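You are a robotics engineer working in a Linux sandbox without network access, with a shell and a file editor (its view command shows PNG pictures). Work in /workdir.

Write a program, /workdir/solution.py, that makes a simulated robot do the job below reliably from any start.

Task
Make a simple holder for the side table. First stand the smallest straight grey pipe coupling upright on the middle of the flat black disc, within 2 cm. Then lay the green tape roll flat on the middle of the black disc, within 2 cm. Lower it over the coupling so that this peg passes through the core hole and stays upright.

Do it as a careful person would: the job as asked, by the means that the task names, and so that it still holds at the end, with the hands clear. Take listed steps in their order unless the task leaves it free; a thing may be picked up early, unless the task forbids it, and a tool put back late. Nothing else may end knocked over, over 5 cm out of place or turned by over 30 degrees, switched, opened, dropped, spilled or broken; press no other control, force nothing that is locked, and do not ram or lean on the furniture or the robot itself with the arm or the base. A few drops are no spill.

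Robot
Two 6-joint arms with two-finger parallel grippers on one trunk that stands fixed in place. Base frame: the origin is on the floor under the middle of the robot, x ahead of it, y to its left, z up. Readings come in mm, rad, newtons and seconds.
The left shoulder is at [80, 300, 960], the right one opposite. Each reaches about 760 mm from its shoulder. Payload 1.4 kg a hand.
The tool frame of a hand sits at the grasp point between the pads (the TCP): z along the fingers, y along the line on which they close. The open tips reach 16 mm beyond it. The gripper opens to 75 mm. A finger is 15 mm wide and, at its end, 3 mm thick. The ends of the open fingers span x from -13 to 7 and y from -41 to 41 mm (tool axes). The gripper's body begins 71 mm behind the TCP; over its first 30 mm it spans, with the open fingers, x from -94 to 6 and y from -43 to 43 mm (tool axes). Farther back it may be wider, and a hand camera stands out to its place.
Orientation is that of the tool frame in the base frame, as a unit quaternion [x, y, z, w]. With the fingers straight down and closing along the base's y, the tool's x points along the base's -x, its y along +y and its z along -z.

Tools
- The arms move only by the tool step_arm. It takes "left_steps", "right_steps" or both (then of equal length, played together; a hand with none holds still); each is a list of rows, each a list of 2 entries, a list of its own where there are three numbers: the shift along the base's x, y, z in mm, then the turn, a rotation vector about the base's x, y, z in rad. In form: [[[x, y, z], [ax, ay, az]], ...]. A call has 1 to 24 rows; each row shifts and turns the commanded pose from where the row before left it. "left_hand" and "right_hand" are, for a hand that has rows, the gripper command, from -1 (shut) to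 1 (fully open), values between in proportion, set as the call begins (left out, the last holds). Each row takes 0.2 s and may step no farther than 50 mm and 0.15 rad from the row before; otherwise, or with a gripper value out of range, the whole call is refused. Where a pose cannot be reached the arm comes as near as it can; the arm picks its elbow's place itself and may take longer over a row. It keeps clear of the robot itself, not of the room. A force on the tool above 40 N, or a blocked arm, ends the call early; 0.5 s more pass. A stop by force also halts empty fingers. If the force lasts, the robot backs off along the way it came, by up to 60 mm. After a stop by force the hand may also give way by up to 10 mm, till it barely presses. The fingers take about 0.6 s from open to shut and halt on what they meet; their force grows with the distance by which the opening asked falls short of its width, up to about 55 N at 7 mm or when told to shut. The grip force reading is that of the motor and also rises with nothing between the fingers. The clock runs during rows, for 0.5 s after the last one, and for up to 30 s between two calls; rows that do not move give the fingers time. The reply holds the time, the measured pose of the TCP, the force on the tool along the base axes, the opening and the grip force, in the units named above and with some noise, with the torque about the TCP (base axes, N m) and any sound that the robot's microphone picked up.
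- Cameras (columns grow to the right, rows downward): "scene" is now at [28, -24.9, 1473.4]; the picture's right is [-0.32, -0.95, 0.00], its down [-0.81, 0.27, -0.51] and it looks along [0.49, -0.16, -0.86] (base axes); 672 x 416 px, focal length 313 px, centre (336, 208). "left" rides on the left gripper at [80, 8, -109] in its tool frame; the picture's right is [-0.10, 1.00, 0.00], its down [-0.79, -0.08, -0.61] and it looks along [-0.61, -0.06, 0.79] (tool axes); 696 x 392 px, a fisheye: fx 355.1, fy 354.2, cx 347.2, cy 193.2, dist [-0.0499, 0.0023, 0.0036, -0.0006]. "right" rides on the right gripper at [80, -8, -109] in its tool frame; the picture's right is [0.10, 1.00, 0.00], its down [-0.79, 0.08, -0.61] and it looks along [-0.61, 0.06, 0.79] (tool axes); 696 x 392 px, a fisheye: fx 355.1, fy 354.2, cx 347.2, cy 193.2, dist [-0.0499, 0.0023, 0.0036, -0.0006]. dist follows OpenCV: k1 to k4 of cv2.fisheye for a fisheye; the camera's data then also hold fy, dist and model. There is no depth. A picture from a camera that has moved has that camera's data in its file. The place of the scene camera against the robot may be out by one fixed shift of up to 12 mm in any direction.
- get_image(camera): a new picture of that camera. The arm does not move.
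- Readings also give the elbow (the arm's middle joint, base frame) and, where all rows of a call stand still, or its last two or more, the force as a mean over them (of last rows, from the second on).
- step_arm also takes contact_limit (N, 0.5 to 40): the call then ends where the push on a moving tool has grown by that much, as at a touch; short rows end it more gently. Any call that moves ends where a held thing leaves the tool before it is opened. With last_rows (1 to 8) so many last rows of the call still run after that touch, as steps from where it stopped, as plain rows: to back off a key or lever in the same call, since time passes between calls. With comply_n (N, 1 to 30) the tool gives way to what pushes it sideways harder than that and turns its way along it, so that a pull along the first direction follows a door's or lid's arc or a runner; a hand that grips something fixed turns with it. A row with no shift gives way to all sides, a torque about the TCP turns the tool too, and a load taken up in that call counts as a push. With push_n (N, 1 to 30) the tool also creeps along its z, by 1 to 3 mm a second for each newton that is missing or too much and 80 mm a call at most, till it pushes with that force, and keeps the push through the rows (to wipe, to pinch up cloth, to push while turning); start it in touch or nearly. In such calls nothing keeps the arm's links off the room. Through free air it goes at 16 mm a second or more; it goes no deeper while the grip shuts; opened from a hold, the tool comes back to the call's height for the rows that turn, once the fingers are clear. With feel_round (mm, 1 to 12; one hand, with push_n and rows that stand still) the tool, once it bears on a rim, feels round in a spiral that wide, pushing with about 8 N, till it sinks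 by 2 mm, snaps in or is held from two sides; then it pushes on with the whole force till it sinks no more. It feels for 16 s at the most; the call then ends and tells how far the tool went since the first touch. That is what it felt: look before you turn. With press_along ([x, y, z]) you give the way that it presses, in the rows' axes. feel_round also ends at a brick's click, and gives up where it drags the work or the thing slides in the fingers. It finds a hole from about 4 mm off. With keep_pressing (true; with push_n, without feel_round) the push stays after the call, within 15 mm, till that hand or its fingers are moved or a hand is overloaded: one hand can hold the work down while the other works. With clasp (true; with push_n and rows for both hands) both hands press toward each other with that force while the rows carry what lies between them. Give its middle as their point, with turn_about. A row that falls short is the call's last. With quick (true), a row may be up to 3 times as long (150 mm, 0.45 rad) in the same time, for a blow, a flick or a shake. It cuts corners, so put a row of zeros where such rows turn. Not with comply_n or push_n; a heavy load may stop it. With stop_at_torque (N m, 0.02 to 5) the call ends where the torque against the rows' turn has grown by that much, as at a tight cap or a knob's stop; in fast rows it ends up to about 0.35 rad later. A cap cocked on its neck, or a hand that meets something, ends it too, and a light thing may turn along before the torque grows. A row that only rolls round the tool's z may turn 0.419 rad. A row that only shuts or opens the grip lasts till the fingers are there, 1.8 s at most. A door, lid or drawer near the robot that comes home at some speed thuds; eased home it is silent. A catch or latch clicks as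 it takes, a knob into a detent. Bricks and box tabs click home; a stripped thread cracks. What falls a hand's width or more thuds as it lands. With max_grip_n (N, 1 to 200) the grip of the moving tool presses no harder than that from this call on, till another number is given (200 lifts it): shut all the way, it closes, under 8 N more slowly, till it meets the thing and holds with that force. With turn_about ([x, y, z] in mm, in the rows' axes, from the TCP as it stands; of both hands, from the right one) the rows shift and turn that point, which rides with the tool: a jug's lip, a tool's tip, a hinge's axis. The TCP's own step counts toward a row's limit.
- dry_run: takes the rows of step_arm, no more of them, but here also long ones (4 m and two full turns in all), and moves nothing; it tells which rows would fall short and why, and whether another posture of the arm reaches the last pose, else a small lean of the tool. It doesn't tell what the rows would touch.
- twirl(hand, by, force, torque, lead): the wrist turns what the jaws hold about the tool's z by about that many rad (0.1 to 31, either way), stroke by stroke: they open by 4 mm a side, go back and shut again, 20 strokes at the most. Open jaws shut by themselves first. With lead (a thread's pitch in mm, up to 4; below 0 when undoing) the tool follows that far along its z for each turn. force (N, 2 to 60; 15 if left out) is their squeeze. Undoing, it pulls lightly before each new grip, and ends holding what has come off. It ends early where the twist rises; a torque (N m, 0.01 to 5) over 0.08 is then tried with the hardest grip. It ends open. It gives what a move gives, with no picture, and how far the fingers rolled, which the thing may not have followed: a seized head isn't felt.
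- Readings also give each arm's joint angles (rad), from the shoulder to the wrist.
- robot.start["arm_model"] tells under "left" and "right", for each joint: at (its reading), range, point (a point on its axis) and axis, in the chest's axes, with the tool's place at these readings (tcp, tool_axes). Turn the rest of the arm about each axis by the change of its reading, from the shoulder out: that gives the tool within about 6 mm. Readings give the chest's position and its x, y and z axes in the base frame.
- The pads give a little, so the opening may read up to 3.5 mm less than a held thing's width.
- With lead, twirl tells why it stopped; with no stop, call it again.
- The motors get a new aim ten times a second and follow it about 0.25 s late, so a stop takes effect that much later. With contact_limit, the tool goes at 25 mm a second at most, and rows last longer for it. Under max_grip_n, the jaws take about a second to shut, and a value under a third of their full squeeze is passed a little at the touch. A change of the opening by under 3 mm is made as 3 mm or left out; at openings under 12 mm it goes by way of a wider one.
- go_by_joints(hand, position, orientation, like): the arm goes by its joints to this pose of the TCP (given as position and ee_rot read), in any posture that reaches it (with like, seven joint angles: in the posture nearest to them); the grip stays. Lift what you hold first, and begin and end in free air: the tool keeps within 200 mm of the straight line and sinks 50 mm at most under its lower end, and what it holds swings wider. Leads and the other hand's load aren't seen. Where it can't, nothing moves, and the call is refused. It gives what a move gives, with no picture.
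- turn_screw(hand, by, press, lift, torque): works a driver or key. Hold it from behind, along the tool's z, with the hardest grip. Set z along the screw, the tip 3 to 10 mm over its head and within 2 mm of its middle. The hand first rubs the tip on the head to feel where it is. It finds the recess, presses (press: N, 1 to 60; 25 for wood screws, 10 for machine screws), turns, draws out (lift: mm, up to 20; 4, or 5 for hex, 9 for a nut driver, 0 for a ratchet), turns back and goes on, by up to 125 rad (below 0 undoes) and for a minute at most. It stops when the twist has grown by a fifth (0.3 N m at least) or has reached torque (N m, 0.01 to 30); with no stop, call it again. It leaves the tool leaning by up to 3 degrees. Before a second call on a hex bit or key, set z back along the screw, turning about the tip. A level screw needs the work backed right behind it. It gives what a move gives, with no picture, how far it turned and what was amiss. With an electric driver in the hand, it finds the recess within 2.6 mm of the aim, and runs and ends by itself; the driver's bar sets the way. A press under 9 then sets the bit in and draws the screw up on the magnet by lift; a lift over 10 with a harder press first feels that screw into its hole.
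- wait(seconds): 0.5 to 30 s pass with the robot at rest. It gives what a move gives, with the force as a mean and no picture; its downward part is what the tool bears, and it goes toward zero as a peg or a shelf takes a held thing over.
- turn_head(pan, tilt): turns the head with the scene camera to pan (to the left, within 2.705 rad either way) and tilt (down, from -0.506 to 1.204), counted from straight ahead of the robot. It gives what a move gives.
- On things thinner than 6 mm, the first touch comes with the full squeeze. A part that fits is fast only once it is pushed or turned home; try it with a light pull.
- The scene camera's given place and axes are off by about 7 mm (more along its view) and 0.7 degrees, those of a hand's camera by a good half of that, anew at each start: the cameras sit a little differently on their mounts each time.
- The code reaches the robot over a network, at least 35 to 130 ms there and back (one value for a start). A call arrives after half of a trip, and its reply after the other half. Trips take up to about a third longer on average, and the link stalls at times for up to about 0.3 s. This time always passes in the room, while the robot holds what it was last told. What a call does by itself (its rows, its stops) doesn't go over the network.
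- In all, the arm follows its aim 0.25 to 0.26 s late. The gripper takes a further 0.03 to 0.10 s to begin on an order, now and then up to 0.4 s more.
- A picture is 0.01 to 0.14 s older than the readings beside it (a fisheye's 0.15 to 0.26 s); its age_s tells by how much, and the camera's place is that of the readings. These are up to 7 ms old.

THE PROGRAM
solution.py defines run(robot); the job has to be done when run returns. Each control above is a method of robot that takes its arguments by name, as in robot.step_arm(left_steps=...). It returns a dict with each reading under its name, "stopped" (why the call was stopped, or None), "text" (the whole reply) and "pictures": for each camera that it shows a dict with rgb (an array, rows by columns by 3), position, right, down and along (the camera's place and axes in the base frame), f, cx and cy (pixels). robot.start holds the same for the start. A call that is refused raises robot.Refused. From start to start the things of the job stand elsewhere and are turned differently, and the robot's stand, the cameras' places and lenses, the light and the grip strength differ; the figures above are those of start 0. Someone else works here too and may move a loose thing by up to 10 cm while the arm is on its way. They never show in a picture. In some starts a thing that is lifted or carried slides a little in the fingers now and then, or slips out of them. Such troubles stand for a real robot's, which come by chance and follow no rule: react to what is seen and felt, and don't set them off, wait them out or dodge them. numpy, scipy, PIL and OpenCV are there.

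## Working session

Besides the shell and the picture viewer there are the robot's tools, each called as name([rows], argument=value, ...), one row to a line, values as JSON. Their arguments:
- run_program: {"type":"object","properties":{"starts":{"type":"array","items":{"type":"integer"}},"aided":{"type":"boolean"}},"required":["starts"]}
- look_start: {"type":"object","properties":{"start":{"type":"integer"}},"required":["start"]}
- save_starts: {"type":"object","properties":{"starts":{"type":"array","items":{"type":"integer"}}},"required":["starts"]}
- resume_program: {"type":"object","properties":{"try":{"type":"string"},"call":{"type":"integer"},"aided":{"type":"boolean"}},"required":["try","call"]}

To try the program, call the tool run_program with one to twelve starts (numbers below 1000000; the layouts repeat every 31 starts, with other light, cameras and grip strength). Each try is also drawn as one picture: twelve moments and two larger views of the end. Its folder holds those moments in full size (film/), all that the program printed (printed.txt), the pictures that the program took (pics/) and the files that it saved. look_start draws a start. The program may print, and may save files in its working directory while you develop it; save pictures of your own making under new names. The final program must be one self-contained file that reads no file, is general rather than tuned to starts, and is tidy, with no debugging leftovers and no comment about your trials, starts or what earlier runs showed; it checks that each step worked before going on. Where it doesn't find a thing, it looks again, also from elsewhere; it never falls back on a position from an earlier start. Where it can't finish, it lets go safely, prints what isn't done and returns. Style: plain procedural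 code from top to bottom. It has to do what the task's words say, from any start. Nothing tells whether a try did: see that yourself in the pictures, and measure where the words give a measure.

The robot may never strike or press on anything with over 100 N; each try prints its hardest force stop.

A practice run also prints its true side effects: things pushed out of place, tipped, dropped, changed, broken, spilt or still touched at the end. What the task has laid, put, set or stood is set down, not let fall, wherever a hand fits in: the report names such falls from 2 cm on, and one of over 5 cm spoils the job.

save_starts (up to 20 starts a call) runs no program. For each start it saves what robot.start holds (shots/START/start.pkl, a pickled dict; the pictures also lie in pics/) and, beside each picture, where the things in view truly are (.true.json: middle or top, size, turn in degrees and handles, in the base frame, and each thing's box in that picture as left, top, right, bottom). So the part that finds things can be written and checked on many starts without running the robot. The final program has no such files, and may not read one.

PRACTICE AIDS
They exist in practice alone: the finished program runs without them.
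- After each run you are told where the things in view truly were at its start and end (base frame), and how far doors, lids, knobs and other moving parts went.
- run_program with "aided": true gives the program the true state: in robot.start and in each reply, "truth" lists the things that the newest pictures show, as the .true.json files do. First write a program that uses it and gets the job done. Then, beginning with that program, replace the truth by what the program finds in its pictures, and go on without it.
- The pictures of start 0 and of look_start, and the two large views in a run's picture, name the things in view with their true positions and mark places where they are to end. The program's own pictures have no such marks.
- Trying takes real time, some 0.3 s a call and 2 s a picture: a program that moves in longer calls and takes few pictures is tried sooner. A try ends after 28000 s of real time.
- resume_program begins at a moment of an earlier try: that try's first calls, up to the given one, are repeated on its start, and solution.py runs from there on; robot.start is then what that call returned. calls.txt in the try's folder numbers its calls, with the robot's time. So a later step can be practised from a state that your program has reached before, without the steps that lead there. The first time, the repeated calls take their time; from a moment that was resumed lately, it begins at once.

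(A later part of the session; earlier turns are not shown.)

View /tmp/m0.png

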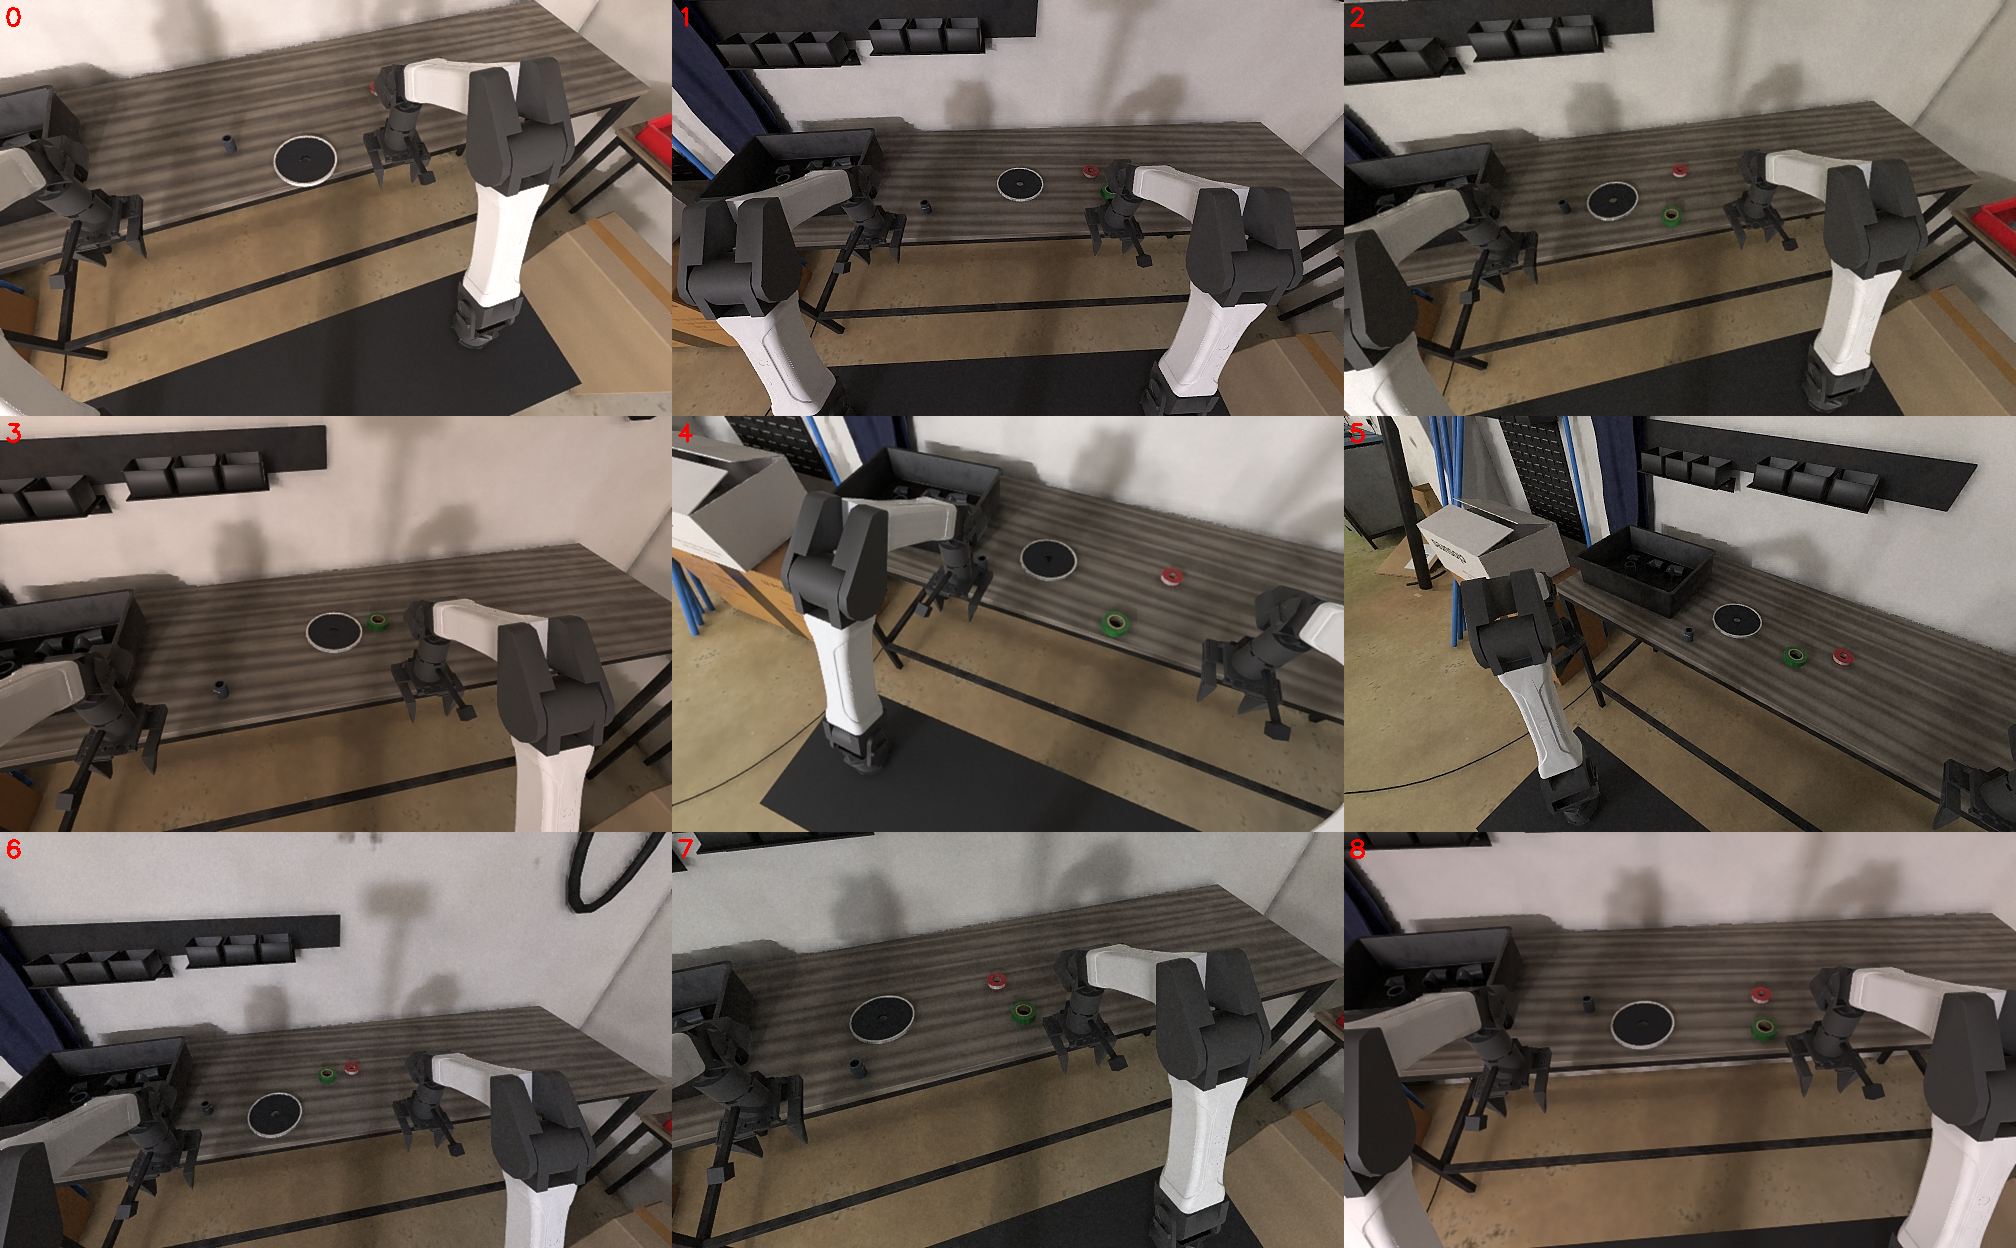

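View /tmp/m1.png

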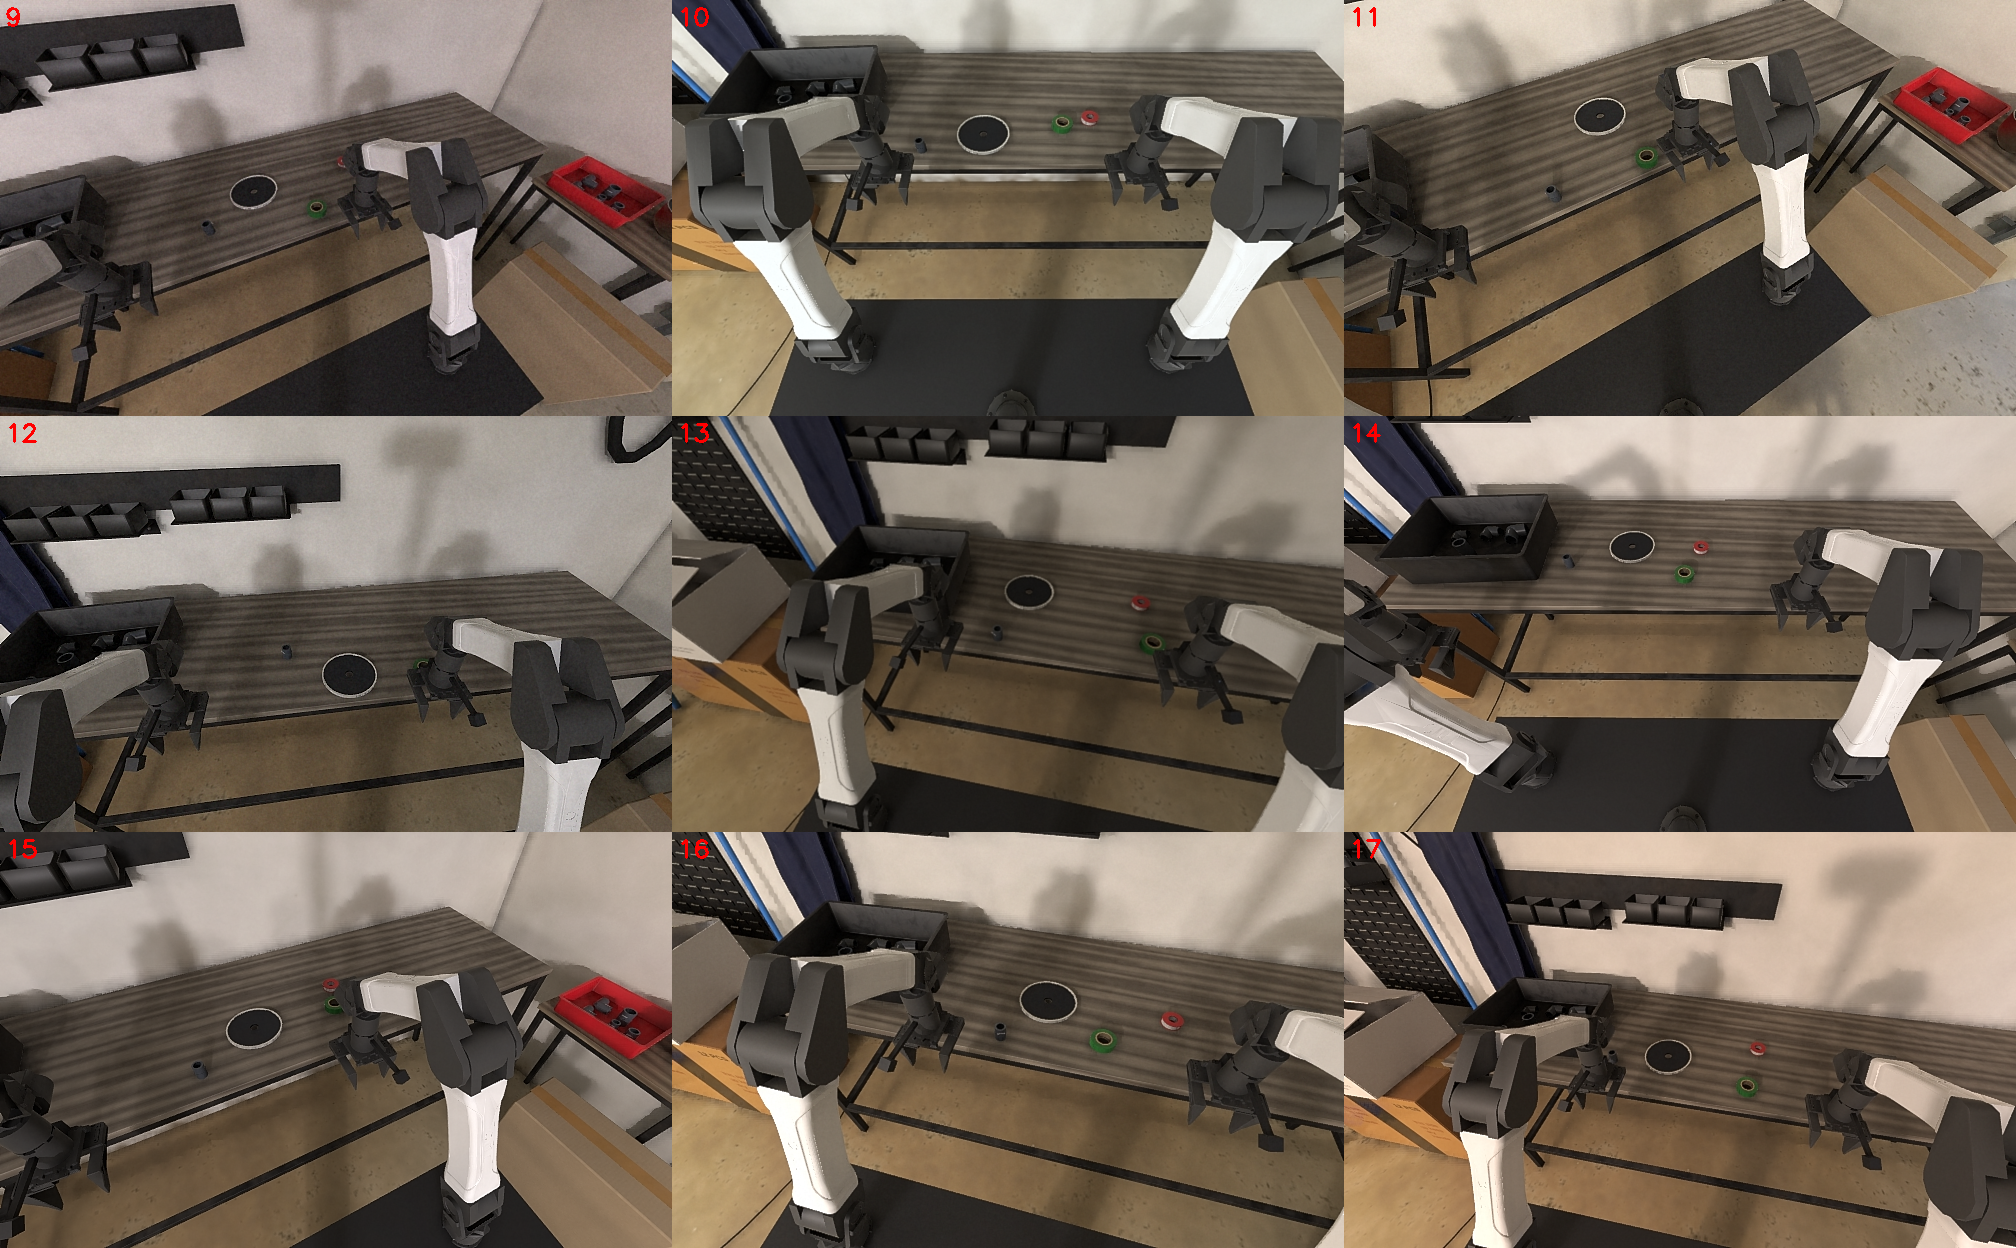

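View /tmp/m2.png

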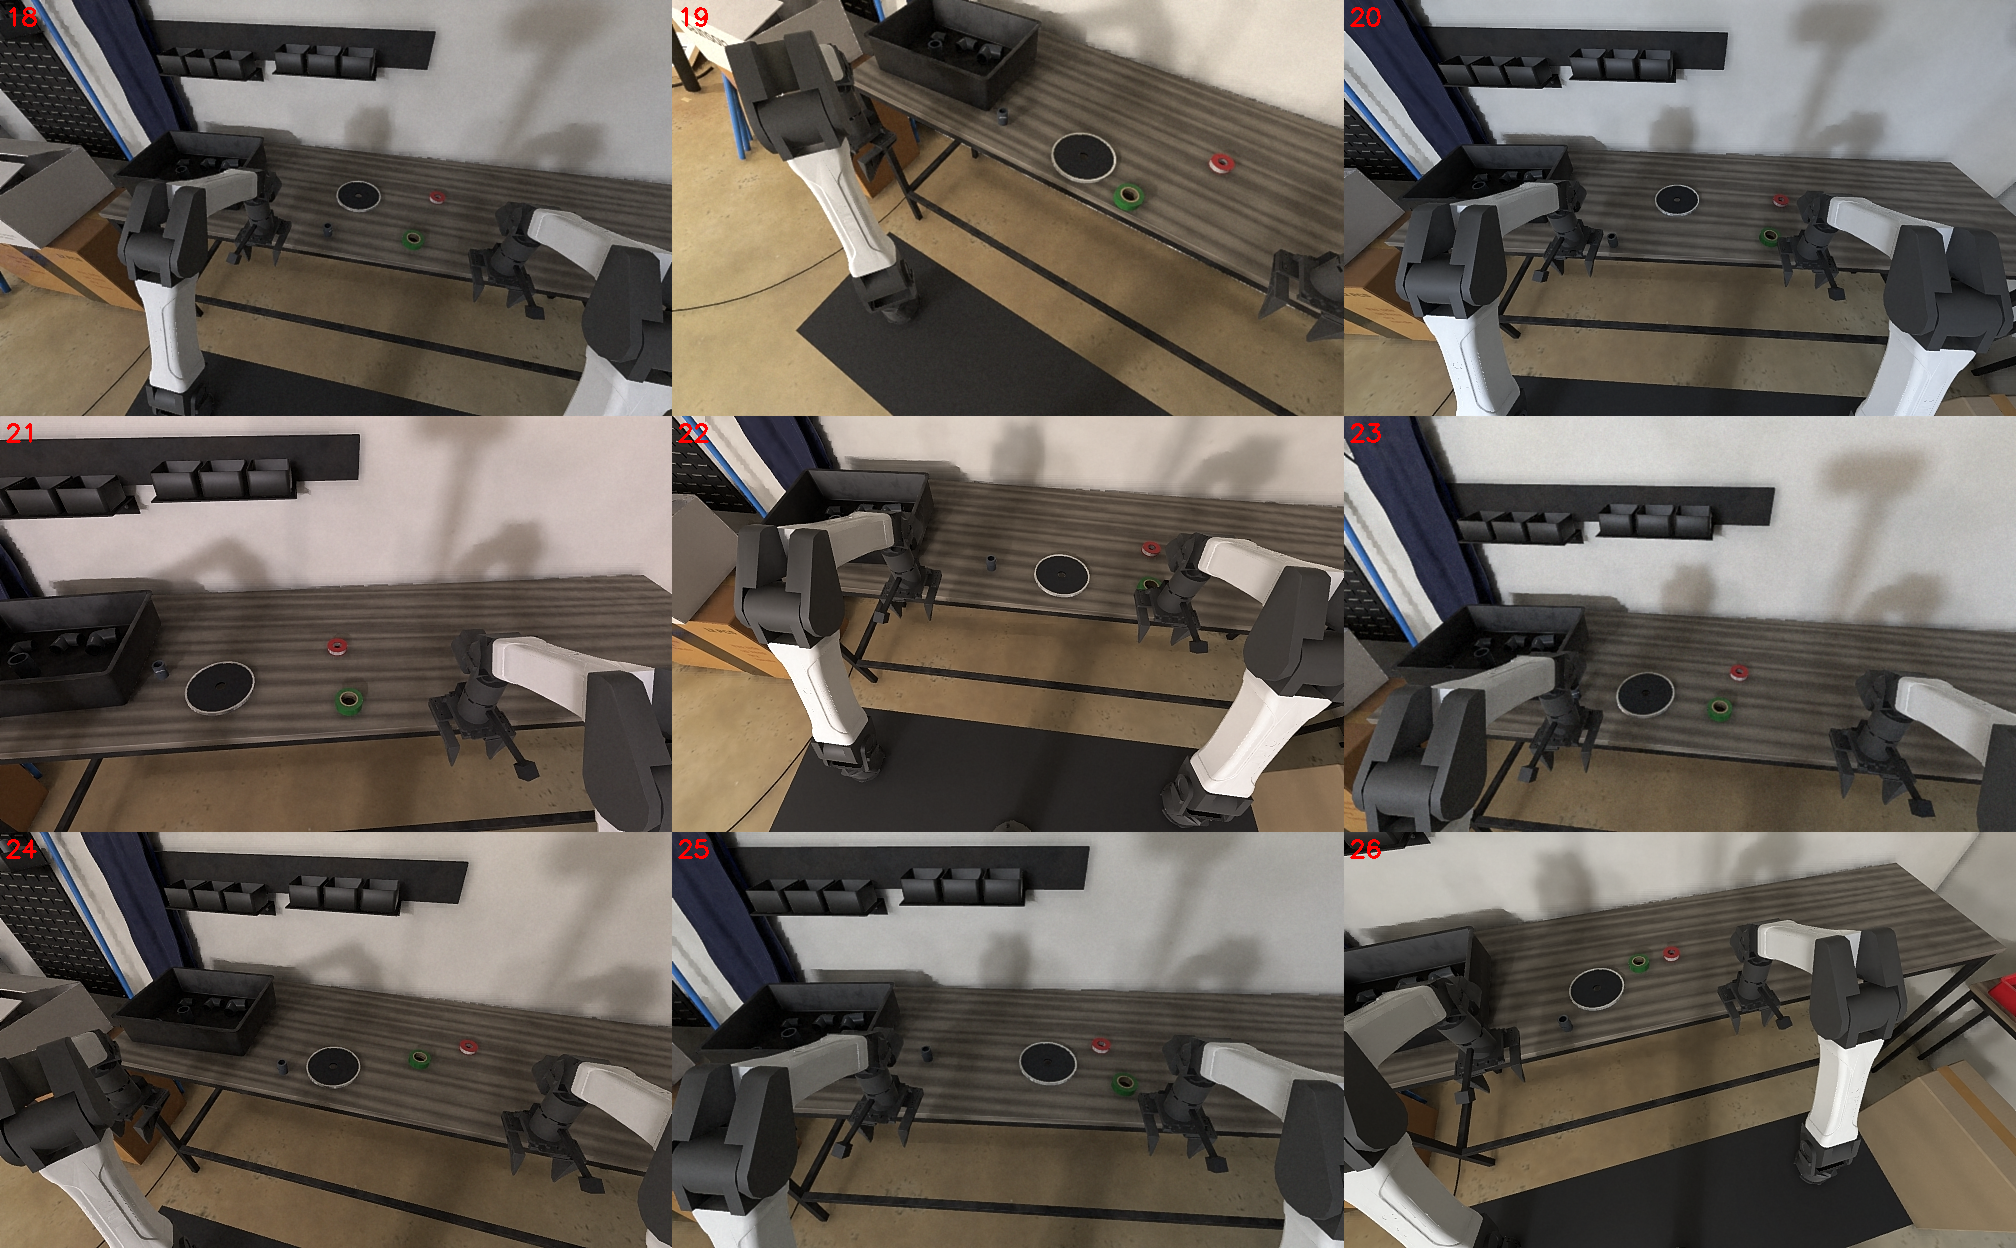

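```bash
mkdir -p /workdir/dev; cd /workdir/dev; cat > kin.py <<'E'
import numpy as np, pickle
from scipy.spatial.transform import Rotation as Ro
from scipy.optimize import least_squares
def load(s=0):
    return pickle.load(open(f'/workdir/shots/{s}/start.pkl','rb'))
J=[0,1,3,4,5,6]
def fk(m,q):
    R=np.eye(3);t=np.zeros(3);pts=[]
    for k,i in enumerate(J):
        p=np.array(m['point'][i]);a=np.array(m['axis'][i]);a=a/np.linalg.norm(a)
        r=Ro.from_rotvec(a*(q[k]-m['at'][i])).as_matrix()
        pts.append(R@p+t+[0,0,960])
        t=t+R@(p-r@p);R=R@r
    return R@np.array(m['tcp'])+t+[0,0,960],R@np.array(m['tool_axes']).T,pts
def toolR(az,tilt,roll=0):
    R0=np.array([[-1,0,0],[0,1,0],[0,0,-1.]]).T
    return Ro.from_euler('z',az).as_matrix()@Ro.from_euler('y',-tilt).as_matrix()@R0@Ro.from_euler('z',roll).as_matrix()
def ik(m,p,R,q0=None):
    lo=np.array([m['range'][i][0] for i in J]);hi=np.array([m['range'][i][1] for i in J])
    if q0 is None:q0=np.array([m['at'][i] for i in J])
    def f(q):
        a,b,_=fk(m,q)
        return np.r_[a-p,200*Ro.from_matrix(b@R.T).as_rotvec()]
    r=least_squares(f,np.clip(q0,lo+1e-3,hi-1e-3),bounds=(lo,hi))
    return r.x,np.linalg.norm(r.fun)
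if __name__=='__main__':
    m=load()['arm_model']['left']
    for tilt in [0,20,30,40,45,50,55,60,65,70,80,90]:
        out=[]
        for z in [880,900,930,980]:
            q=None;best=None;first=None
            for r in range(300,800,5):
                q,e=ik(m,np.array([60+r,300,z]),toolR(0,np.radians(tilt)),q)
                if e<0.5:
                    best=(r,np.round(q,2)); first=first or r
            out.append((first,best[0]))
        R=toolR(0,np.radians(tilt))
        print(tilt,out,best[1],'cam',np.round(R@[80,8,-109]))
E
python3 kin.py
cat > /tmp/b.py <<'E'
import json,numpy as np
for s in range(31):
    th={}
    for c in ['scene','left','right']:
        for t in json.load(open(f'/workdir/shots/{s}/pics/000_{c}.true.json'))['things']:
            if t['size'][0]==40: continue
            th[t['name']]=np.array(t['centre'][:2])
    f=lambda n:tuple(int(np.linalg.norm(th[n]-[60,y])) for y in (300,-300))
    print(s,'peg',f('pipe coupling'),'disc',f('reactor disc'),'tape',f('insulating tape'))
E
python3 /tmp/b.py
```

```text
0 [(300, 460), (300, 450), (300, 430), (300, 385)] [ 0.    0.66  0.95  1.54  1.57 -0.  ] cam [-80.   8. 109.]
20 [(300, 550), (300, 545), (300, 530), (300, 505)] [ 0.    0.98  0.37  1.45  1.57 -0.  ] cam [-112.    8.   75.]
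30 [(300, 595), (300, 590), (300, 575), (300, 550)] [ 0.    0.95  0.46  1.2   1.57 -0.  ] cam [-124.    8.   54.]
40 [(300, 640), (300, 630), (300, 620), (300, 600)] [ 0.    1.03  0.4   1.02  1.57 -0.  ] cam [-131.    8.   32.]
45 [(300, 660), (300, 655), (300, 645), (300, 625)] [ 0.    1.09  0.31  0.95  1.57 -0.  ] cam [-134.    8.   21.]
50 [(300, 680), (300, 675), (300, 665), (300, 645)] [ 0.    1.05  0.45  0.77  1.57 -0.  ] cam [-135.    8.    9.]
55 [(300, 695), (300, 695), (300, 685), (300, 670)] [ 0.    1.17  0.27  0.74  1.57 -0.  ] cam [-135.    8.   -3.]
60 [(300, 715), (300, 710), (300, 705), (300, 690)] [ 0.    1.17  0.33  0.59  1.57 -0.  ] cam [-134.    8.  -15.]
65 [(300, 730), (300, 725), (300, 720), (300, 710)] [ 0.    1.25  0.24  0.51  1.57 -0.  ] cam [-133.    8.  -26.]
70 [(305, 745), (300, 740), (300, 735), (300, 725)] [ 0.    1.21  0.4   0.31  1.57 -0.  ] cam [-130.    8.  -38.]
80 [(335, 765), (330, 765), (315, 760), (300, 755)] [ 0.    1.37  0.24  0.14  1.57 -0.  ] cam [-121.    8.  -60.]
90 [(495, 775), (465, 775), (390, 775), (320, 770)] [ 0.    1.35  0.44 -0.22  1.57 -0.  ] cam [-109.    8.  -80.]
0 peg (631, 677) disc (638, 514) tape (794, 471)
1 peg (529, 736) disc (734, 663) tape (885, 575)
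2 peg (582, 767) disc (630, 691) tape (623, 518)
3 peg (523, 667) disc (796, 671) tape (884, 664)
4 peg (513, 793) disc (632, 760) tape (587, 515)
5 peg (489, 826) disc (643, 869) tape (632, 703)
6 peg (563, 805) disc (565, 644) tape (761, 681)
7 peg (493, 664) disc (656, 746) tape (755, 539)
8 peg (644, 812) disc (616, 678) tape (745, 529)
9 peg (570, 688) disc (736, 711) tape (699, 502)
10 peg (528, 765) disc (627, 698) tape (773, 636)
11 peg (528, 577) disc (829, 700) tape (689, 467)
12 peg (653, 710) disc (657, 545) tape (802, 499)
13 peg (492, 654) disc (702, 778) tape (760, 513)
14 peg (594, 897) disc (691, 833) tape (621, 618)
15 peg (596, 650) disc (764, 673) tape (904, 628)
16 peg (490, 664) disc (664, 727) tape (638, 556)
17 peg (532, 820) disc (601, 736) tape (643, 529)
18 peg (508, 657) disc (711, 772) tape (651, 536)
19 peg (524, 875) disc (530, 698) tape (528, 564)
20 peg (457, 695) disc (705, 744) tape (744, 502)
21 peg (612, 899) disc (566, 760) tape (620, 536)
22 peg (568, 694) disc (653, 583) tape (802, 514)
23 peg (546, 860) disc (582, 745) tape (620, 601)
24 peg (496, 797) disc (557, 731) tape (721, 672)
25 peg (602, 836) disc (698, 648) tape (760, 529)
26 peg (495, 660) disc (635, 697) tape (751, 694)
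27 peg (558, 688) disc (648, 553) tape (844, 639)
28 peg (512, 757) disc (631, 708) tape (771, 562)
29 peg (609, 722) disc (806, 724) tape (823, 526)
30 peg (602, 816) disc (583, 578) tape (767, 534)
```

```bash
cd /workdir; cat > dev/base.py <<'E'
import numpy as np, pickle, cv2
from scipy.spatial.transform import Rotation as Ro
LOG=[]
def toolR(az,tilt,roll=0):
    R0=np.array([[-1,0,0],[0,1,0],[0,0,-1.]]).T
    return Ro.from_euler('z',az,degrees=True).as_matrix()@Ro.from_euler('y',-tilt,degrees=True).as_matrix()@R0@Ro.from_euler('z',roll,degrees=True).as_matrix()
S={}
def note(r,tag):
    S['r']=r; LOG.append((tag,r))
    return r
def pose(h):
    r=S['r']; return np.array(r[h+'_position']),Ro.from_quat(r[h+'_ee_rot']).as_matrix()
def move(robot,h,p,R,grip=None,step=30,rest=2,**kw):
    p0,R0=pose(h)
    d=np.array(p)-p0; w=Ro.from_matrix(R@R0.T).as_rotvec()
    n=int(max(1,np.ceil(np.linalg.norm(d)/step),np.ceil(np.linalg.norm(w)/0.12)))
    rows=[[(d/n).tolist(),(w/n).tolist()]]*n+[[[0,0,0],[0,0,0]]]*rest
    a={h+'_steps':rows}
    if grip is not None:a[h+'_hand']=grip
    r=note(robot.step_arm(**a,**kw),'move')
    p1,R1=pose(h)
    print(h,'t',r['time'],'want',np.round(p,1),'err',np.round(p1-p,1),np.round(np.degrees(Ro.from_matrix(R1@R.T).as_rotvec()),1),'F',r[h+'_contact_force'],'T',r[h+'_wrist_torque'],'g',r[h+'_grip_width'],r['stopped'],list(r['pictures']))
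    return r
def snap(robot,c,tag=''):
    r=robot.get_image(camera=c); LOG.append(('img'+tag,r)); return r
def dump():
    pickle.dump(LOG,open('log.pkl','wb'))
def azof(h,p):
    return np.degrees(np.arctan2(p[1]-(300 if h=='left' else -300),p[0]-60))
def dirv(az): return np.array([np.cos(np.radians(az)),np.sin(np.radians(az)),0])
E
cat dev/base.py > solution.py; cat >> solution.py <<'E'
def run(robot):
    note(robot.start,'start')
    T={t['name']:np.array(t['centre']) for t in robot.start['truth'] if t['size'][0]!=40}
    print(robot.start['truth'])
    print([a for a in dir(robot) if not a.startswith('_')])
    peg,disc,tape=T['pipe coupling'],T['reactor disc'],T['insulating tape']
    r=move(robot,'left',[400,300,960],toolR(0,0)); print(r['text'])
    move(robot,'right',[400,-300,960],toolR(0,0))
    r=snap(robot,'scene'); print(r.keys(), r['text'])
    h='right'; az=azof(h,tape)
    for back,z,tilt in [(70,960,0),(40,930,15),(10,930,35),(0,915,45)]:
        p=tape-back*dirv(az); p[2]=z
        move(robot,h,p,toolR(az,tilt)); move(robot,h,p,toolR(az,tilt)); snap(robot,h)
    move(robot,h,[p[0],p[1],960],toolR(az,45))
    move(robot,h,[400,-300,980],toolR(0,20))
    h='left'; az=azof(h,disc)
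    for back,z,tilt in [(170,960,10),(80,940,35),(20,920,45)]:
        p=disc-back*dirv(az); p[2]=z
        move(robot,h,p,toolR(az,tilt)); move(robot,h,p,toolR(az,tilt)); snap(robot,h)
    snap(robot,'scene')
    move(robot,h,[p[0],p[1],970],toolR(az,45))
    az=azof(h,peg)
    for back,z,tilt in [(120,970,15),(60,950,35),(30,925,45)]:
        p=peg-back*dirv(az); p[2]=z
        move(robot,h,p,toolR(az,tilt)); move(robot,h,p,toolR(az,tilt)); snap(robot,h)
    move(robot,h,[p[0],p[1],990],toolR(az,45))
    p=np.array([660,-90,960.]); 
    h='right';az=azof(h,p)
    move(robot,h,p,toolR(az,65)); move(robot,h,p,toolR(az,65))
    move(robot,'left',[520,130,990],toolR(-70,35)); snap(robot,'left'); snap(robot,'scene')
    p[2]=915
    move(robot,h,p,toolR(az,65)); move(robot,h,p,toolR(az,65)); snap(robot,h)
    p[2]=880
    r=move(robot,h,p,toolR(az,65),step=3,contact_limit=6); print(r['text']); snap(robot,'left'); snap(robot,h)
    p[2]=960
    move(robot,h,p,toolR(az,65))
    dump()
E
```

```text
(no output)
```

run_program(starts=[2], aided=true)

```text
start 2: the program ran to its end; ended at 57 s after 50 calls; force stops 0; side effects: none; picture: runs/003_start2/film.png
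truly, at the start (base frame, mm): pipe coupling middle [635.0, 209.0, 880.0], turned -144.0 degrees; reactor disc middle [646.0, 67.0, 863.0], turned -100.0 degrees; insulating tape middle [538.0, -100.0, 869.0], turned -35.0 degrees; thread tape middle [730.0, -167.0, 868.0], turned -180.0 degrees
truly, at the end (base frame, mm): pipe coupling middle [635.0, 209.0, 880.0], turned -144.0 degrees; reactor disc middle [646.0, 67.0, 863.0], turned -100.0 degrees; insulating tape middle [538.0, -100.0, 869.0], turned -35.0 degrees; thread tape middle [730.0, -167.0, 868.0], turned -180.0 degrees; small parts bin middle [975.0, 80.0, 1230.0], turned -180.0 degrees
0.1] F [6.1, -1.5, 1.6] T [0.04, 0.04, 0.0] g 75.0 None []
left t 39.3 want [605.4 213.7 925. ] err [1.2 0.  2.8] [-0.2  0.1  0.1] F [3.1, -0.3, -0.4] T [0.01, 0.01, 0.0] g 75.0 None []
left t 40.5 want [605.4 213.7 925. ] err [-0.4 -0.1 -1.1] [-0.1  0.2  0. ] F [5.0, -0.4, 0.8] T [0.01, 0.06, 0.01] g 75.0 None []
left t 42.3 want [605.4 213.7 990. ] err [-0.5  0.1 -5.7] [-0.   0.1  0. ] F [6.4, -0.6, 0.6] T [0.01, 0.0, 0.01] g 75.0 None []
right t 45.7 want [660. -90. 960.] err [-6.6 -2.3  5.3] [-0.1  0.2 -0.4] F [-3.7, -2.0, -0.8] T [-0.01, 0.05, -0.05] g 75.0 None []
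right t 46.9 want [660. -90. 960.] err [-0.3  0.5 -1.5] [-0.2  0.2  0.3] F [-5.3, -2.3, -0.7] T [0.0, 0.1, -0.08] g 75.0 None []
left t 49.8 want [520 130 990] err [ 0.8  1.6 13.7] [-0.8 -1.1  0.3] F [-4.6, 1.0, -1.8] T [0.03, -0.01, 0.04] g 75.0 None []
right t 51.4 want [660. -90. 915.] err [4.3 2.6 7.1] [ 0.2 -1.   0.3] F [-3.8, -1.2, 2.1] T [0.02, 0.0, 0.02] g 75.0 None []
right t 52.6 want [660. -90. 915.] err [ 1.  -0.1 -0.7] [ 0.  -0.1  0.2] F [0.2, -0.2, 1.4] T [-0.04, 0.08, 0.0] g 75.0 None []
right t 55.5 want [660. -90. 880.] err [ 0.3 -0.7 16.7] [ 0.1 -0.   0.1] F [1.5, 1.2, -1.3] T [-0.02, -0.05, -0.03] g 75.0 stopped in row 10 (right hand): the force on the tool changed by as much as was asked; the commanded pose now lies on the row's line, as far along as the tool got []
time: 55.5
left_position: [521.2, 132.0, 1004.1]
left_ee_rot: [0.544, 0.779, -0.171, 0.258]
left_contact_force: [1.8, -0.7, 1.1]
left_wrist_torque: [0.02, 0.01, 0.02]
left_grip_width: 75.0
left_gripper_force: 0.1
left_joint angles: [0.246, 0.637, 0.0, 0.932, 1.171, 1.072, -0.869]
left_elbow: [231.9, 256.9, 1172.0]
right_position: [660.3, -90.7, 896.7]
right_ee_rot: [-0.142, 0.831, 0.091, 0.53]
right_contact_force: [1.5, 1.2, -1.3]
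right_wrist_torque: [-0.02, -0.05, -0.03]
right_grip_width: 75.0
right_gripper_force: 0.0
right_joint angles: [0.335, 0.794, 0.0, 1.454, -0.241, 1.567, -0.002]
right_elbow: [257.1, -232.0, 1145.1]
right joints allow a turn about the tool's z of: [2.094, -2.094]
chest position: [-0.0, -0.0, 960.0]
chest axes: [[1.0, 0.0, 0.0], [0.0, 1.0, 0.0], [0.0, 0.0, 1.0]]
head pan, tilt: [-0.213, 0.867]
stopped in row 10 (right hand): the force on the tool changed by as much as was asked; the commanded pose now lies on the row's line, as far along as the tool got
right t 57.4 want [660. -90. 960.] err [ -1.7  -0.7 -11.2] [-0.3  1.  -0. ] F [-0.4, -0.3, -1.3] T [0.01, -0.08, 0.01] g 75.0 None []
```

```bash
cd /workdir/runs/003_start2; ls -R . | head -80; cat printed.txt | cut -c1-260 | head -90
```

```text
.:
calls.txt
film
film.png
log.pkl
pics
printed.txt
solution.py

./film:
00_0s.png
01_3s.png
02_9s.png
03_15s.png
04_22s.png
05_28s.png
06_35s.png
07_41s.png
08_46s.png
09_50s.png
10_55s.png
11_57s.png

./pics:
000_left.json
000_left.png
000_right.json
000_right.png
000_scene.json
000_scene.png
003_scene.json
003_scene.png
006_right.json
006_right.png
010_right.json
010_right.png
013_right.json
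013_right.png
017_right.json
017_right.png
023_left.json
023_left.png
026_left.json
026_left.png
030_left.json
030_left.png
031_scene.json
031_scene.png
036_left.json
036_left.png
039_left.json
039_left.png
043_left.json
043_left.png
049_left.json
049_left.png
050_scene.json
050_scene.png
053_right.json
053_right.png
056_left.json
056_left.png
057_right.json
057_right.png
[{'name': 'pipe coupling', 'centre': [635.0, 209.0, 880.0], 'size': [28.0, 27.0, 39.0], 'yaw': -144.0, 'tilt': 0, 'foot_top_z': [860.0, 899.0]}, {'name': 'reactor disc', 'centre': [646.0, 67.0, 863.0], 'size': [150.0, 143.0, 6.0], 'yaw': -100.0, 'tilt': 0, 'fo
['Refused', 'start']
left t 1.6 want [400 300 960] err [ 1.   0.1 -2. ] [-0.2  0.5 -0.1] F [-2.9, -0.5, -2.6] T [-0.03, -0.04, 0.0] g 75.0 None []
time: 1.6
left_position: [401.0, 300.1, 958.0]
left_ee_rot: [0.001, 1.0, -0.002, -0.004]
left_contact_force: [-2.9, -0.5, -2.6]
left_mean force: [-3.32, -0.2, -2.06]
left_wrist_torque: [-0.03, -0.04, 0.0]
left_grip_width: 75.0
left_gripper_force: 0.0
left_joint angles: [-0.002, 0.449, 0.0, 1.363, 1.339, 1.567, -0.003]
left_elbow: [193.9, 299.8, 1197.9]
right_position: [393.8, -299.7, 884.4]
right_ee_rot: [-0.004, 1.0, -0.003, -0.007]
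right_contact_force: [0.4, -0.5, -0.2]
right_mean force: [0.11, 0.39, 0.14]
right_wrist_torque: [-0.01, -0.02, 0.0]
right_grip_width: 75.0
right_gripper_force: 0.0
right_joint angles: [0.005, 0.469, 0.0, 1.63, 1.058, 1.578, -0.003]
right_elbow: [199.1, -299.0, 1194.9]
left joints allow a turn about the tool's z of: [2.094, -2.094]
chest position: [-0.0, -0.0, 960.0]
chest axes: [[1.0, 0.0, 0.0], [0.0, 1.0, 0.0], [0.0, 0.0, 1.0]]
head pan, tilt: [-0.213, 0.867]
right t 3.2 want [ 400 -300  960] err [-2.  -0.4 -5.9] [-0.3  0.8  0.2] F [-1.6, 0.7, -2.1] T [-0.07, -0.03, 0.03] g 75.0 None []
dict_keys(['stopped', 'text', 'taken', 'truth', 'pictures']) taken
right t 5.2 want [ 473.4 -127.   960. ] err [-22.4 -50.6   3.6] [ 0.5 -1.1 -6.6] F [-7.1, -2.2, -2.9] T [0.0, -0.02, 0.04] g 75.0 None []
right t 6.0 want [ 473.4 -127.   960. ] err [-20.4 -48.2   2. ] [ 0.5 -0.9 -6.3] F [-6.2, -2.7, -2.3] T [-0.01, -0.03, 0.0] g 75.0 None []
right t 7.7 want [ 501.1 -115.4  930. ] err [1.3 1.7 4. ] [ 0.5 -0.3 -0.2] F [-3.2, -1.5, 0.2] T [0.03, 0.02, -0.05] g 75.0 None []
right t 9.1 want [ 501.1 -115.4  930. ] err [ 0.7  0.4 -0.9] [0.3 0.  0. ] F [-0.3, -0.3, 1.4] T [0.0, 0.02, -0.03] g 75.0 None []
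right t 10.8 want [ 528.8 -103.9  930. ] err [ 0.7  0.8 -8.4] [-0.7  0.8  0. ] F [5.5, 2.3, 1.3] T [0.07, 0.01, 0.02] g 75.0 None []
right t 12.1 want [ 528.8 -103.9  930. ] err [-2.1 -1.  -2.5] [-0.3  0.2 -0.1] F [4.7, 2.8, 0.9] T [-0.02, 0.04, 0.04] g 75.0 None []
right t 13.6 want [ 538. -100.  915.] err [-0.6 -0.7  0.2] [-0.2 -0.   0.1] F [4.9, 2.6, -0.4] T [-0.04, 0.07, -0.08] g 75.0 None []
right t 14.8 want [ 538. -100.  915.] err [-0.5 -0.9  0.1] [-0.1 -0.  -0. ] F [-0.6, -0.5, -0.8] T [-0.03, 0.02, -0.03] g 75.0 None []
right t 16.6 want [ 538. -100.  960.] err [ 1.   0.2 -4.4] [-0.2 -0.   0.1] F [0.4, -0.2, -2.5] T [-0.02, -0.07, 0.03] g 75.0 None []
right t 19.6 want [ 400 -300  980] err [4.  1.2 6.1] [ 0.2 -0.7 -0.2] F [2.3, 0.1, -1.2] T [-0.01, -0.06, -0.08] g 75.0 None []
left t 22.1 want [488.  129.8 960. ] err [-1.5 -0.3  3.9] [-0.3 -0.8  0.7] F [-1.5, 1.3, -0.2] T [-0.05, -0.03, 0.01] g 75.0 None []
left t 23.3 want [488.  129.8 960. ] err [ 5.  -2.   1.5] [-0.3 -1.4 -0.1] F [-5.3, 1.8, -1.7] T [-0.04, -0.17, 0.01] g 75.0 None []
left t 25.2 want [571.7  96.6 940. ] err [ -4.9   3.2 -10.5] [ 1.1  2.6 -0.3] F [5.9, -1.8, -0.3] T [0.02, 0.03, 0.03] g 75.0 None []
left t 26.5 want [571.7  96.6 940. ] err [ 0.5 -0.2 -0.5] [ 0.1 -0.1 -0.2] F [5.9, -2.0, -0.2] T [0.05, 0.02, -0.02] g 75.0 None []
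left t 28.2 want [627.4  74.4 920. ] err [-2.5  1.6 10.6] [-0.4 -0.9 -0. ] F [-7.7, 1.7, -1.4] T [0.07, -0.01, -0.02] g 75.0 None []
left t 29.5 want [627.4  74.4 920. ] err [ 2.5 -1.   0.7] [-0.2 -0.5 -0.1] F [-6.9, 3.6, -1.5] T [0.01, -0.03, 0.0] g 75.0 None []
left t 31.1 want [627.4  74.4 970. ] err [ 1.2 -0.7  1.9] [-0.2 -0.2  0.2] F [-9.1, 3.8, -2.5] T [-0.06, -0.07, -0.05] g 75.0 None []
left t 33.6 want [516.5 227.8 970. ] err [ -0.3  -3.1 -13.1] [ 0.   1.4 -0. ] F [2.8, -1.2, 0.1] T [0.02, -0.02, 0.03] g 75.0 None []
left t 34.8 want [516.5 227.8 970. ] err [-0.3  0.3 -1.1] [0.2 0.6 0.1] F [5.6, -1.2, 0.6] T [-0.02, 0.0, 0.02] g 75.0 None []
left t 36.5 want [575.7 218.4 950. ] err [-0.5  1.   1.9] [ 0.3 -0.2 -0. ] F [6.2, -2.3, 1.1] T [0.03, 0.06, 0.06] g 75.0 None []
left t 37.8 want [575.7 218.4 950. ] err [-0.4  1.  -0.3] [-0.  -0.3 -0.1] F [6.1, -1.5, 1.6] T [0.04, 0.04, 0.0] g 75.0 None []
left t 39.3 want [605.4 213.7 925. ] err [1.2 0.  2.8] [-0.2  0.1  0.1] F [3.1, -0.3, -0.4] T [0.01, 0.01, 0.0] g 75.0 None []
left t 40.5 want [605.4 213.7 925. ] err [-0.4 -0.1 -1.1] [-0.1  0.2  0. ] F [5.0, -0.4, 0.8] T [0.01, 0.06, 0.01] g 75.0 None []
left t 42.3 want [605.4 213.7 990. ] err [-0.5  0.1 -5.7] [-0.   0.1  0. ] F [6.4, -0.6, 0.6] T [0.01, 0.0, 0.01] g 75.0 None []
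right t 45.7 want [660. -90. 960.] err [-6.6 -2.3  5.3] [-0.1  0.2 -0.4] F [-3.7, -2.0, -0.8] T [-0.01, 0.05, -0.05] g 75.0 None []
right t 46.9 want [660. -90. 960.] err [-0.3  0.5 -1.5] [-0.2  0.2  0.3] F [-5.3, -2.3, -0.7] T [0.0, 0.1, -0.08] g 75.0 None []
left t 49.8 want [520 130 990] err [ 0.8  1.6 13.7] [-0.8 -1.1  0.3] F [-4.6, 1.0, -1.8] T [0.03, -0.01, 0.04] g 75.0 None []
right t 51.4 want [660. -90. 915.] err [4.3 2.6 7.1] [ 0.2 -1.   0.3] F [-3.8, -1.2, 2.1] T [0.02, 0.0, 0.02] g 75.0 None []
right t 52.6 want [660. -90. 915.] err [ 1.  -0.1 -0.7] [ 0.  -0.1  0.2] F [0.2, -0.2, 1.4] T [-0.04, 0.08, 0.0] g 75.0 None []
right t 55.5 want [660. -90. 880.] err [ 0.3 -0.7 16.7] [ 0.1 -0.   0.1] F [1.5, 1.2, -1.3] T [-0.02, -0.05, -0.03] g 75.0 stopped in row 10 (right hand): the force on the tool changed by as much as was asked; the commanded pose now lies on the row's line, as 
time: 55.5
left_position: [521.2, 132.0, 1004.1]
left_ee_rot: [0.544, 0.779, -0.171, 0.258]
left_contact_force: [1.8, -0.7, 1.1]
left_wrist_torque: [0.02, 0.01, 0.02]
left_grip_width: 75.0
left_gripper_force: 0.1
left_joint angles: [0.246, 0.637, 0.0, 0.932, 1.171, 1.072, -0.869]
left_elbow: [231.9, 256.9, 1172.0]
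right_position: [660.3, -90.7, 896.7]
right_ee_rot: [-0.142, 0.831, 0.091, 0.53]
right_contact_force: [1.5, 1.2, -1.3]
right_wrist_torque: [-0.02, -0.05, -0.03]
right_grip_width: 75.0
right_gripper_force: 0.0
right_joint angles: [0.335, 0.794, 0.0, 1.454, -0.241, 1.567, -0.002]
right_elbow: [257.1, -232.0, 1145.1]
right joints allow a turn about the tool's z of: [2.094, -2.094]
chest position: [-0.0, -0.0, 960.0]
chest axes: [[1.0, 0.0, 0.0], [0.0, 1.0, 0.0], [0.0, 0.0, 1.0]]
head pan, tilt: [-0.213, 0.867]
stopped in row 10 (right hand): the force on the tool changed by as much as was asked; the commanded pose now lies on the row's line, as far along as the tool got
right t 57.4 want [660. -90. 960.] err [ -1.7  -0.7 -11.2] [-0.3  1.  -0. ] F [-0.4, -0.3, -1.3] T [0.01, -0.08, 0.01] g 75.0 None []
```

View /workdir/runs/003_start2/film.png

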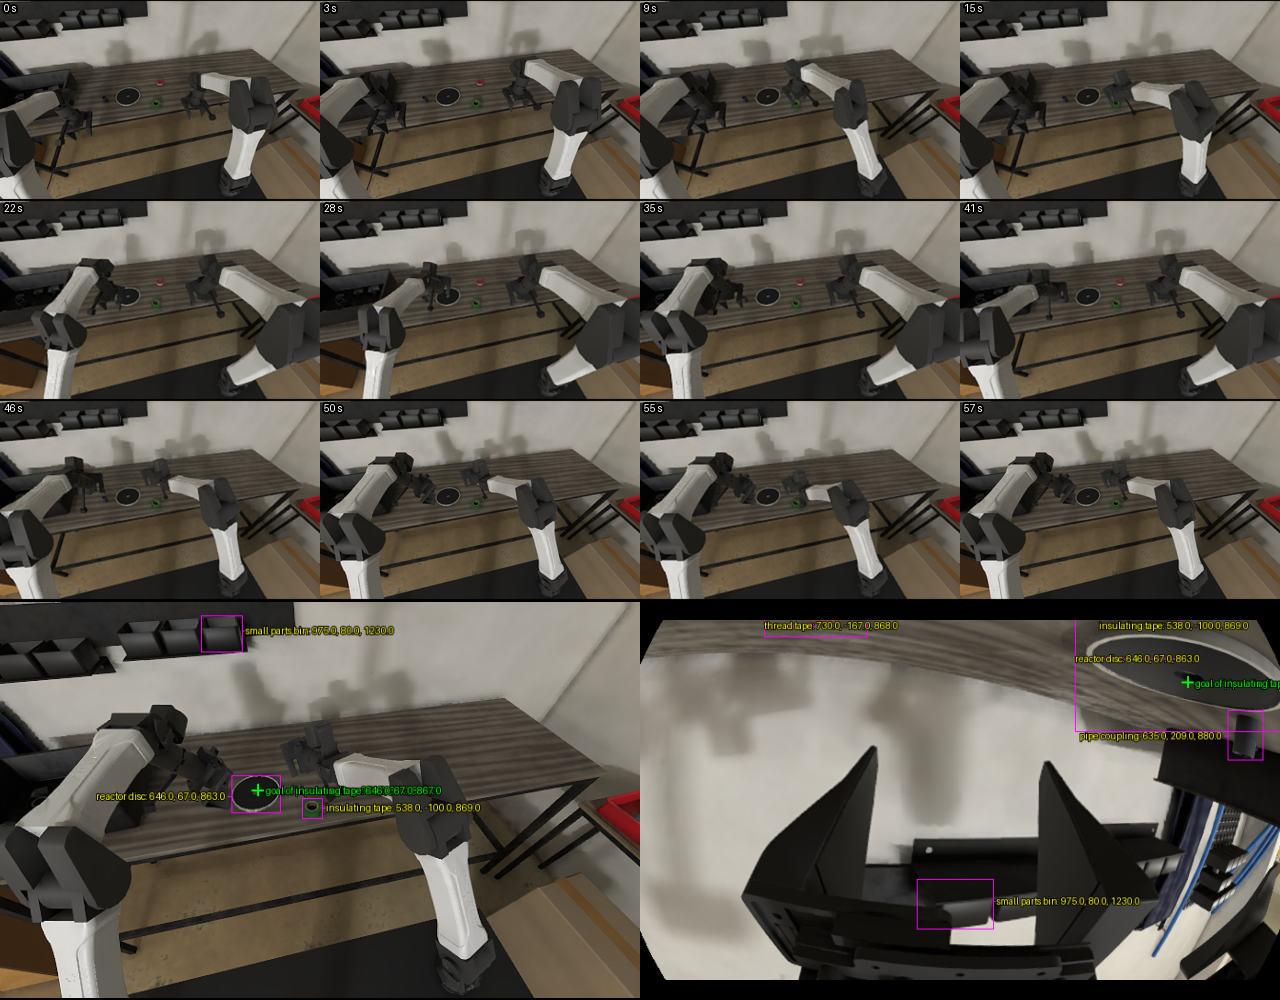

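```bash
cd /workdir; cat > dev/mont.py <<'E'
import sys,cv2,numpy as np,os
out=sys.argv[1];cols=int(sys.argv[2]);fs=sys.argv[3:]
ims=[]
for f in fs:
    i=cv2.imread(f)
    if 'scene' not in f and 'film' not in f: i=i[::-1,::-1].copy()
    c=np.zeros((416 if any('scene' in g or 'film' in g for g in fs) else 392,696,3),np.uint8);c[:i.shape[0],:i.shape[1]]=i[:c.shape[0],:696]
    cv2.putText(c,os.path.basename(f),(5,18),0,0.55,(0,255,255),1);ims.append(c)
while len(ims)%cols: ims.append(ims[0]*0)
cv2.imwrite(out,np.vstack([np.hstack(ims[i:i+cols]) for i in range(0,len(ims),cols)]))
E
cd runs/003_start2/pics; python3 /workdir/dev/mont.py /tmp/m.png 3 006_right.png 010_right.png 013_right.png 017_right.png 023_left.png 026_left.png 030_left.png 036_left.png 039_left.png 043_left.png 049_left.png 056_left.png
```

```text
(no output)
```

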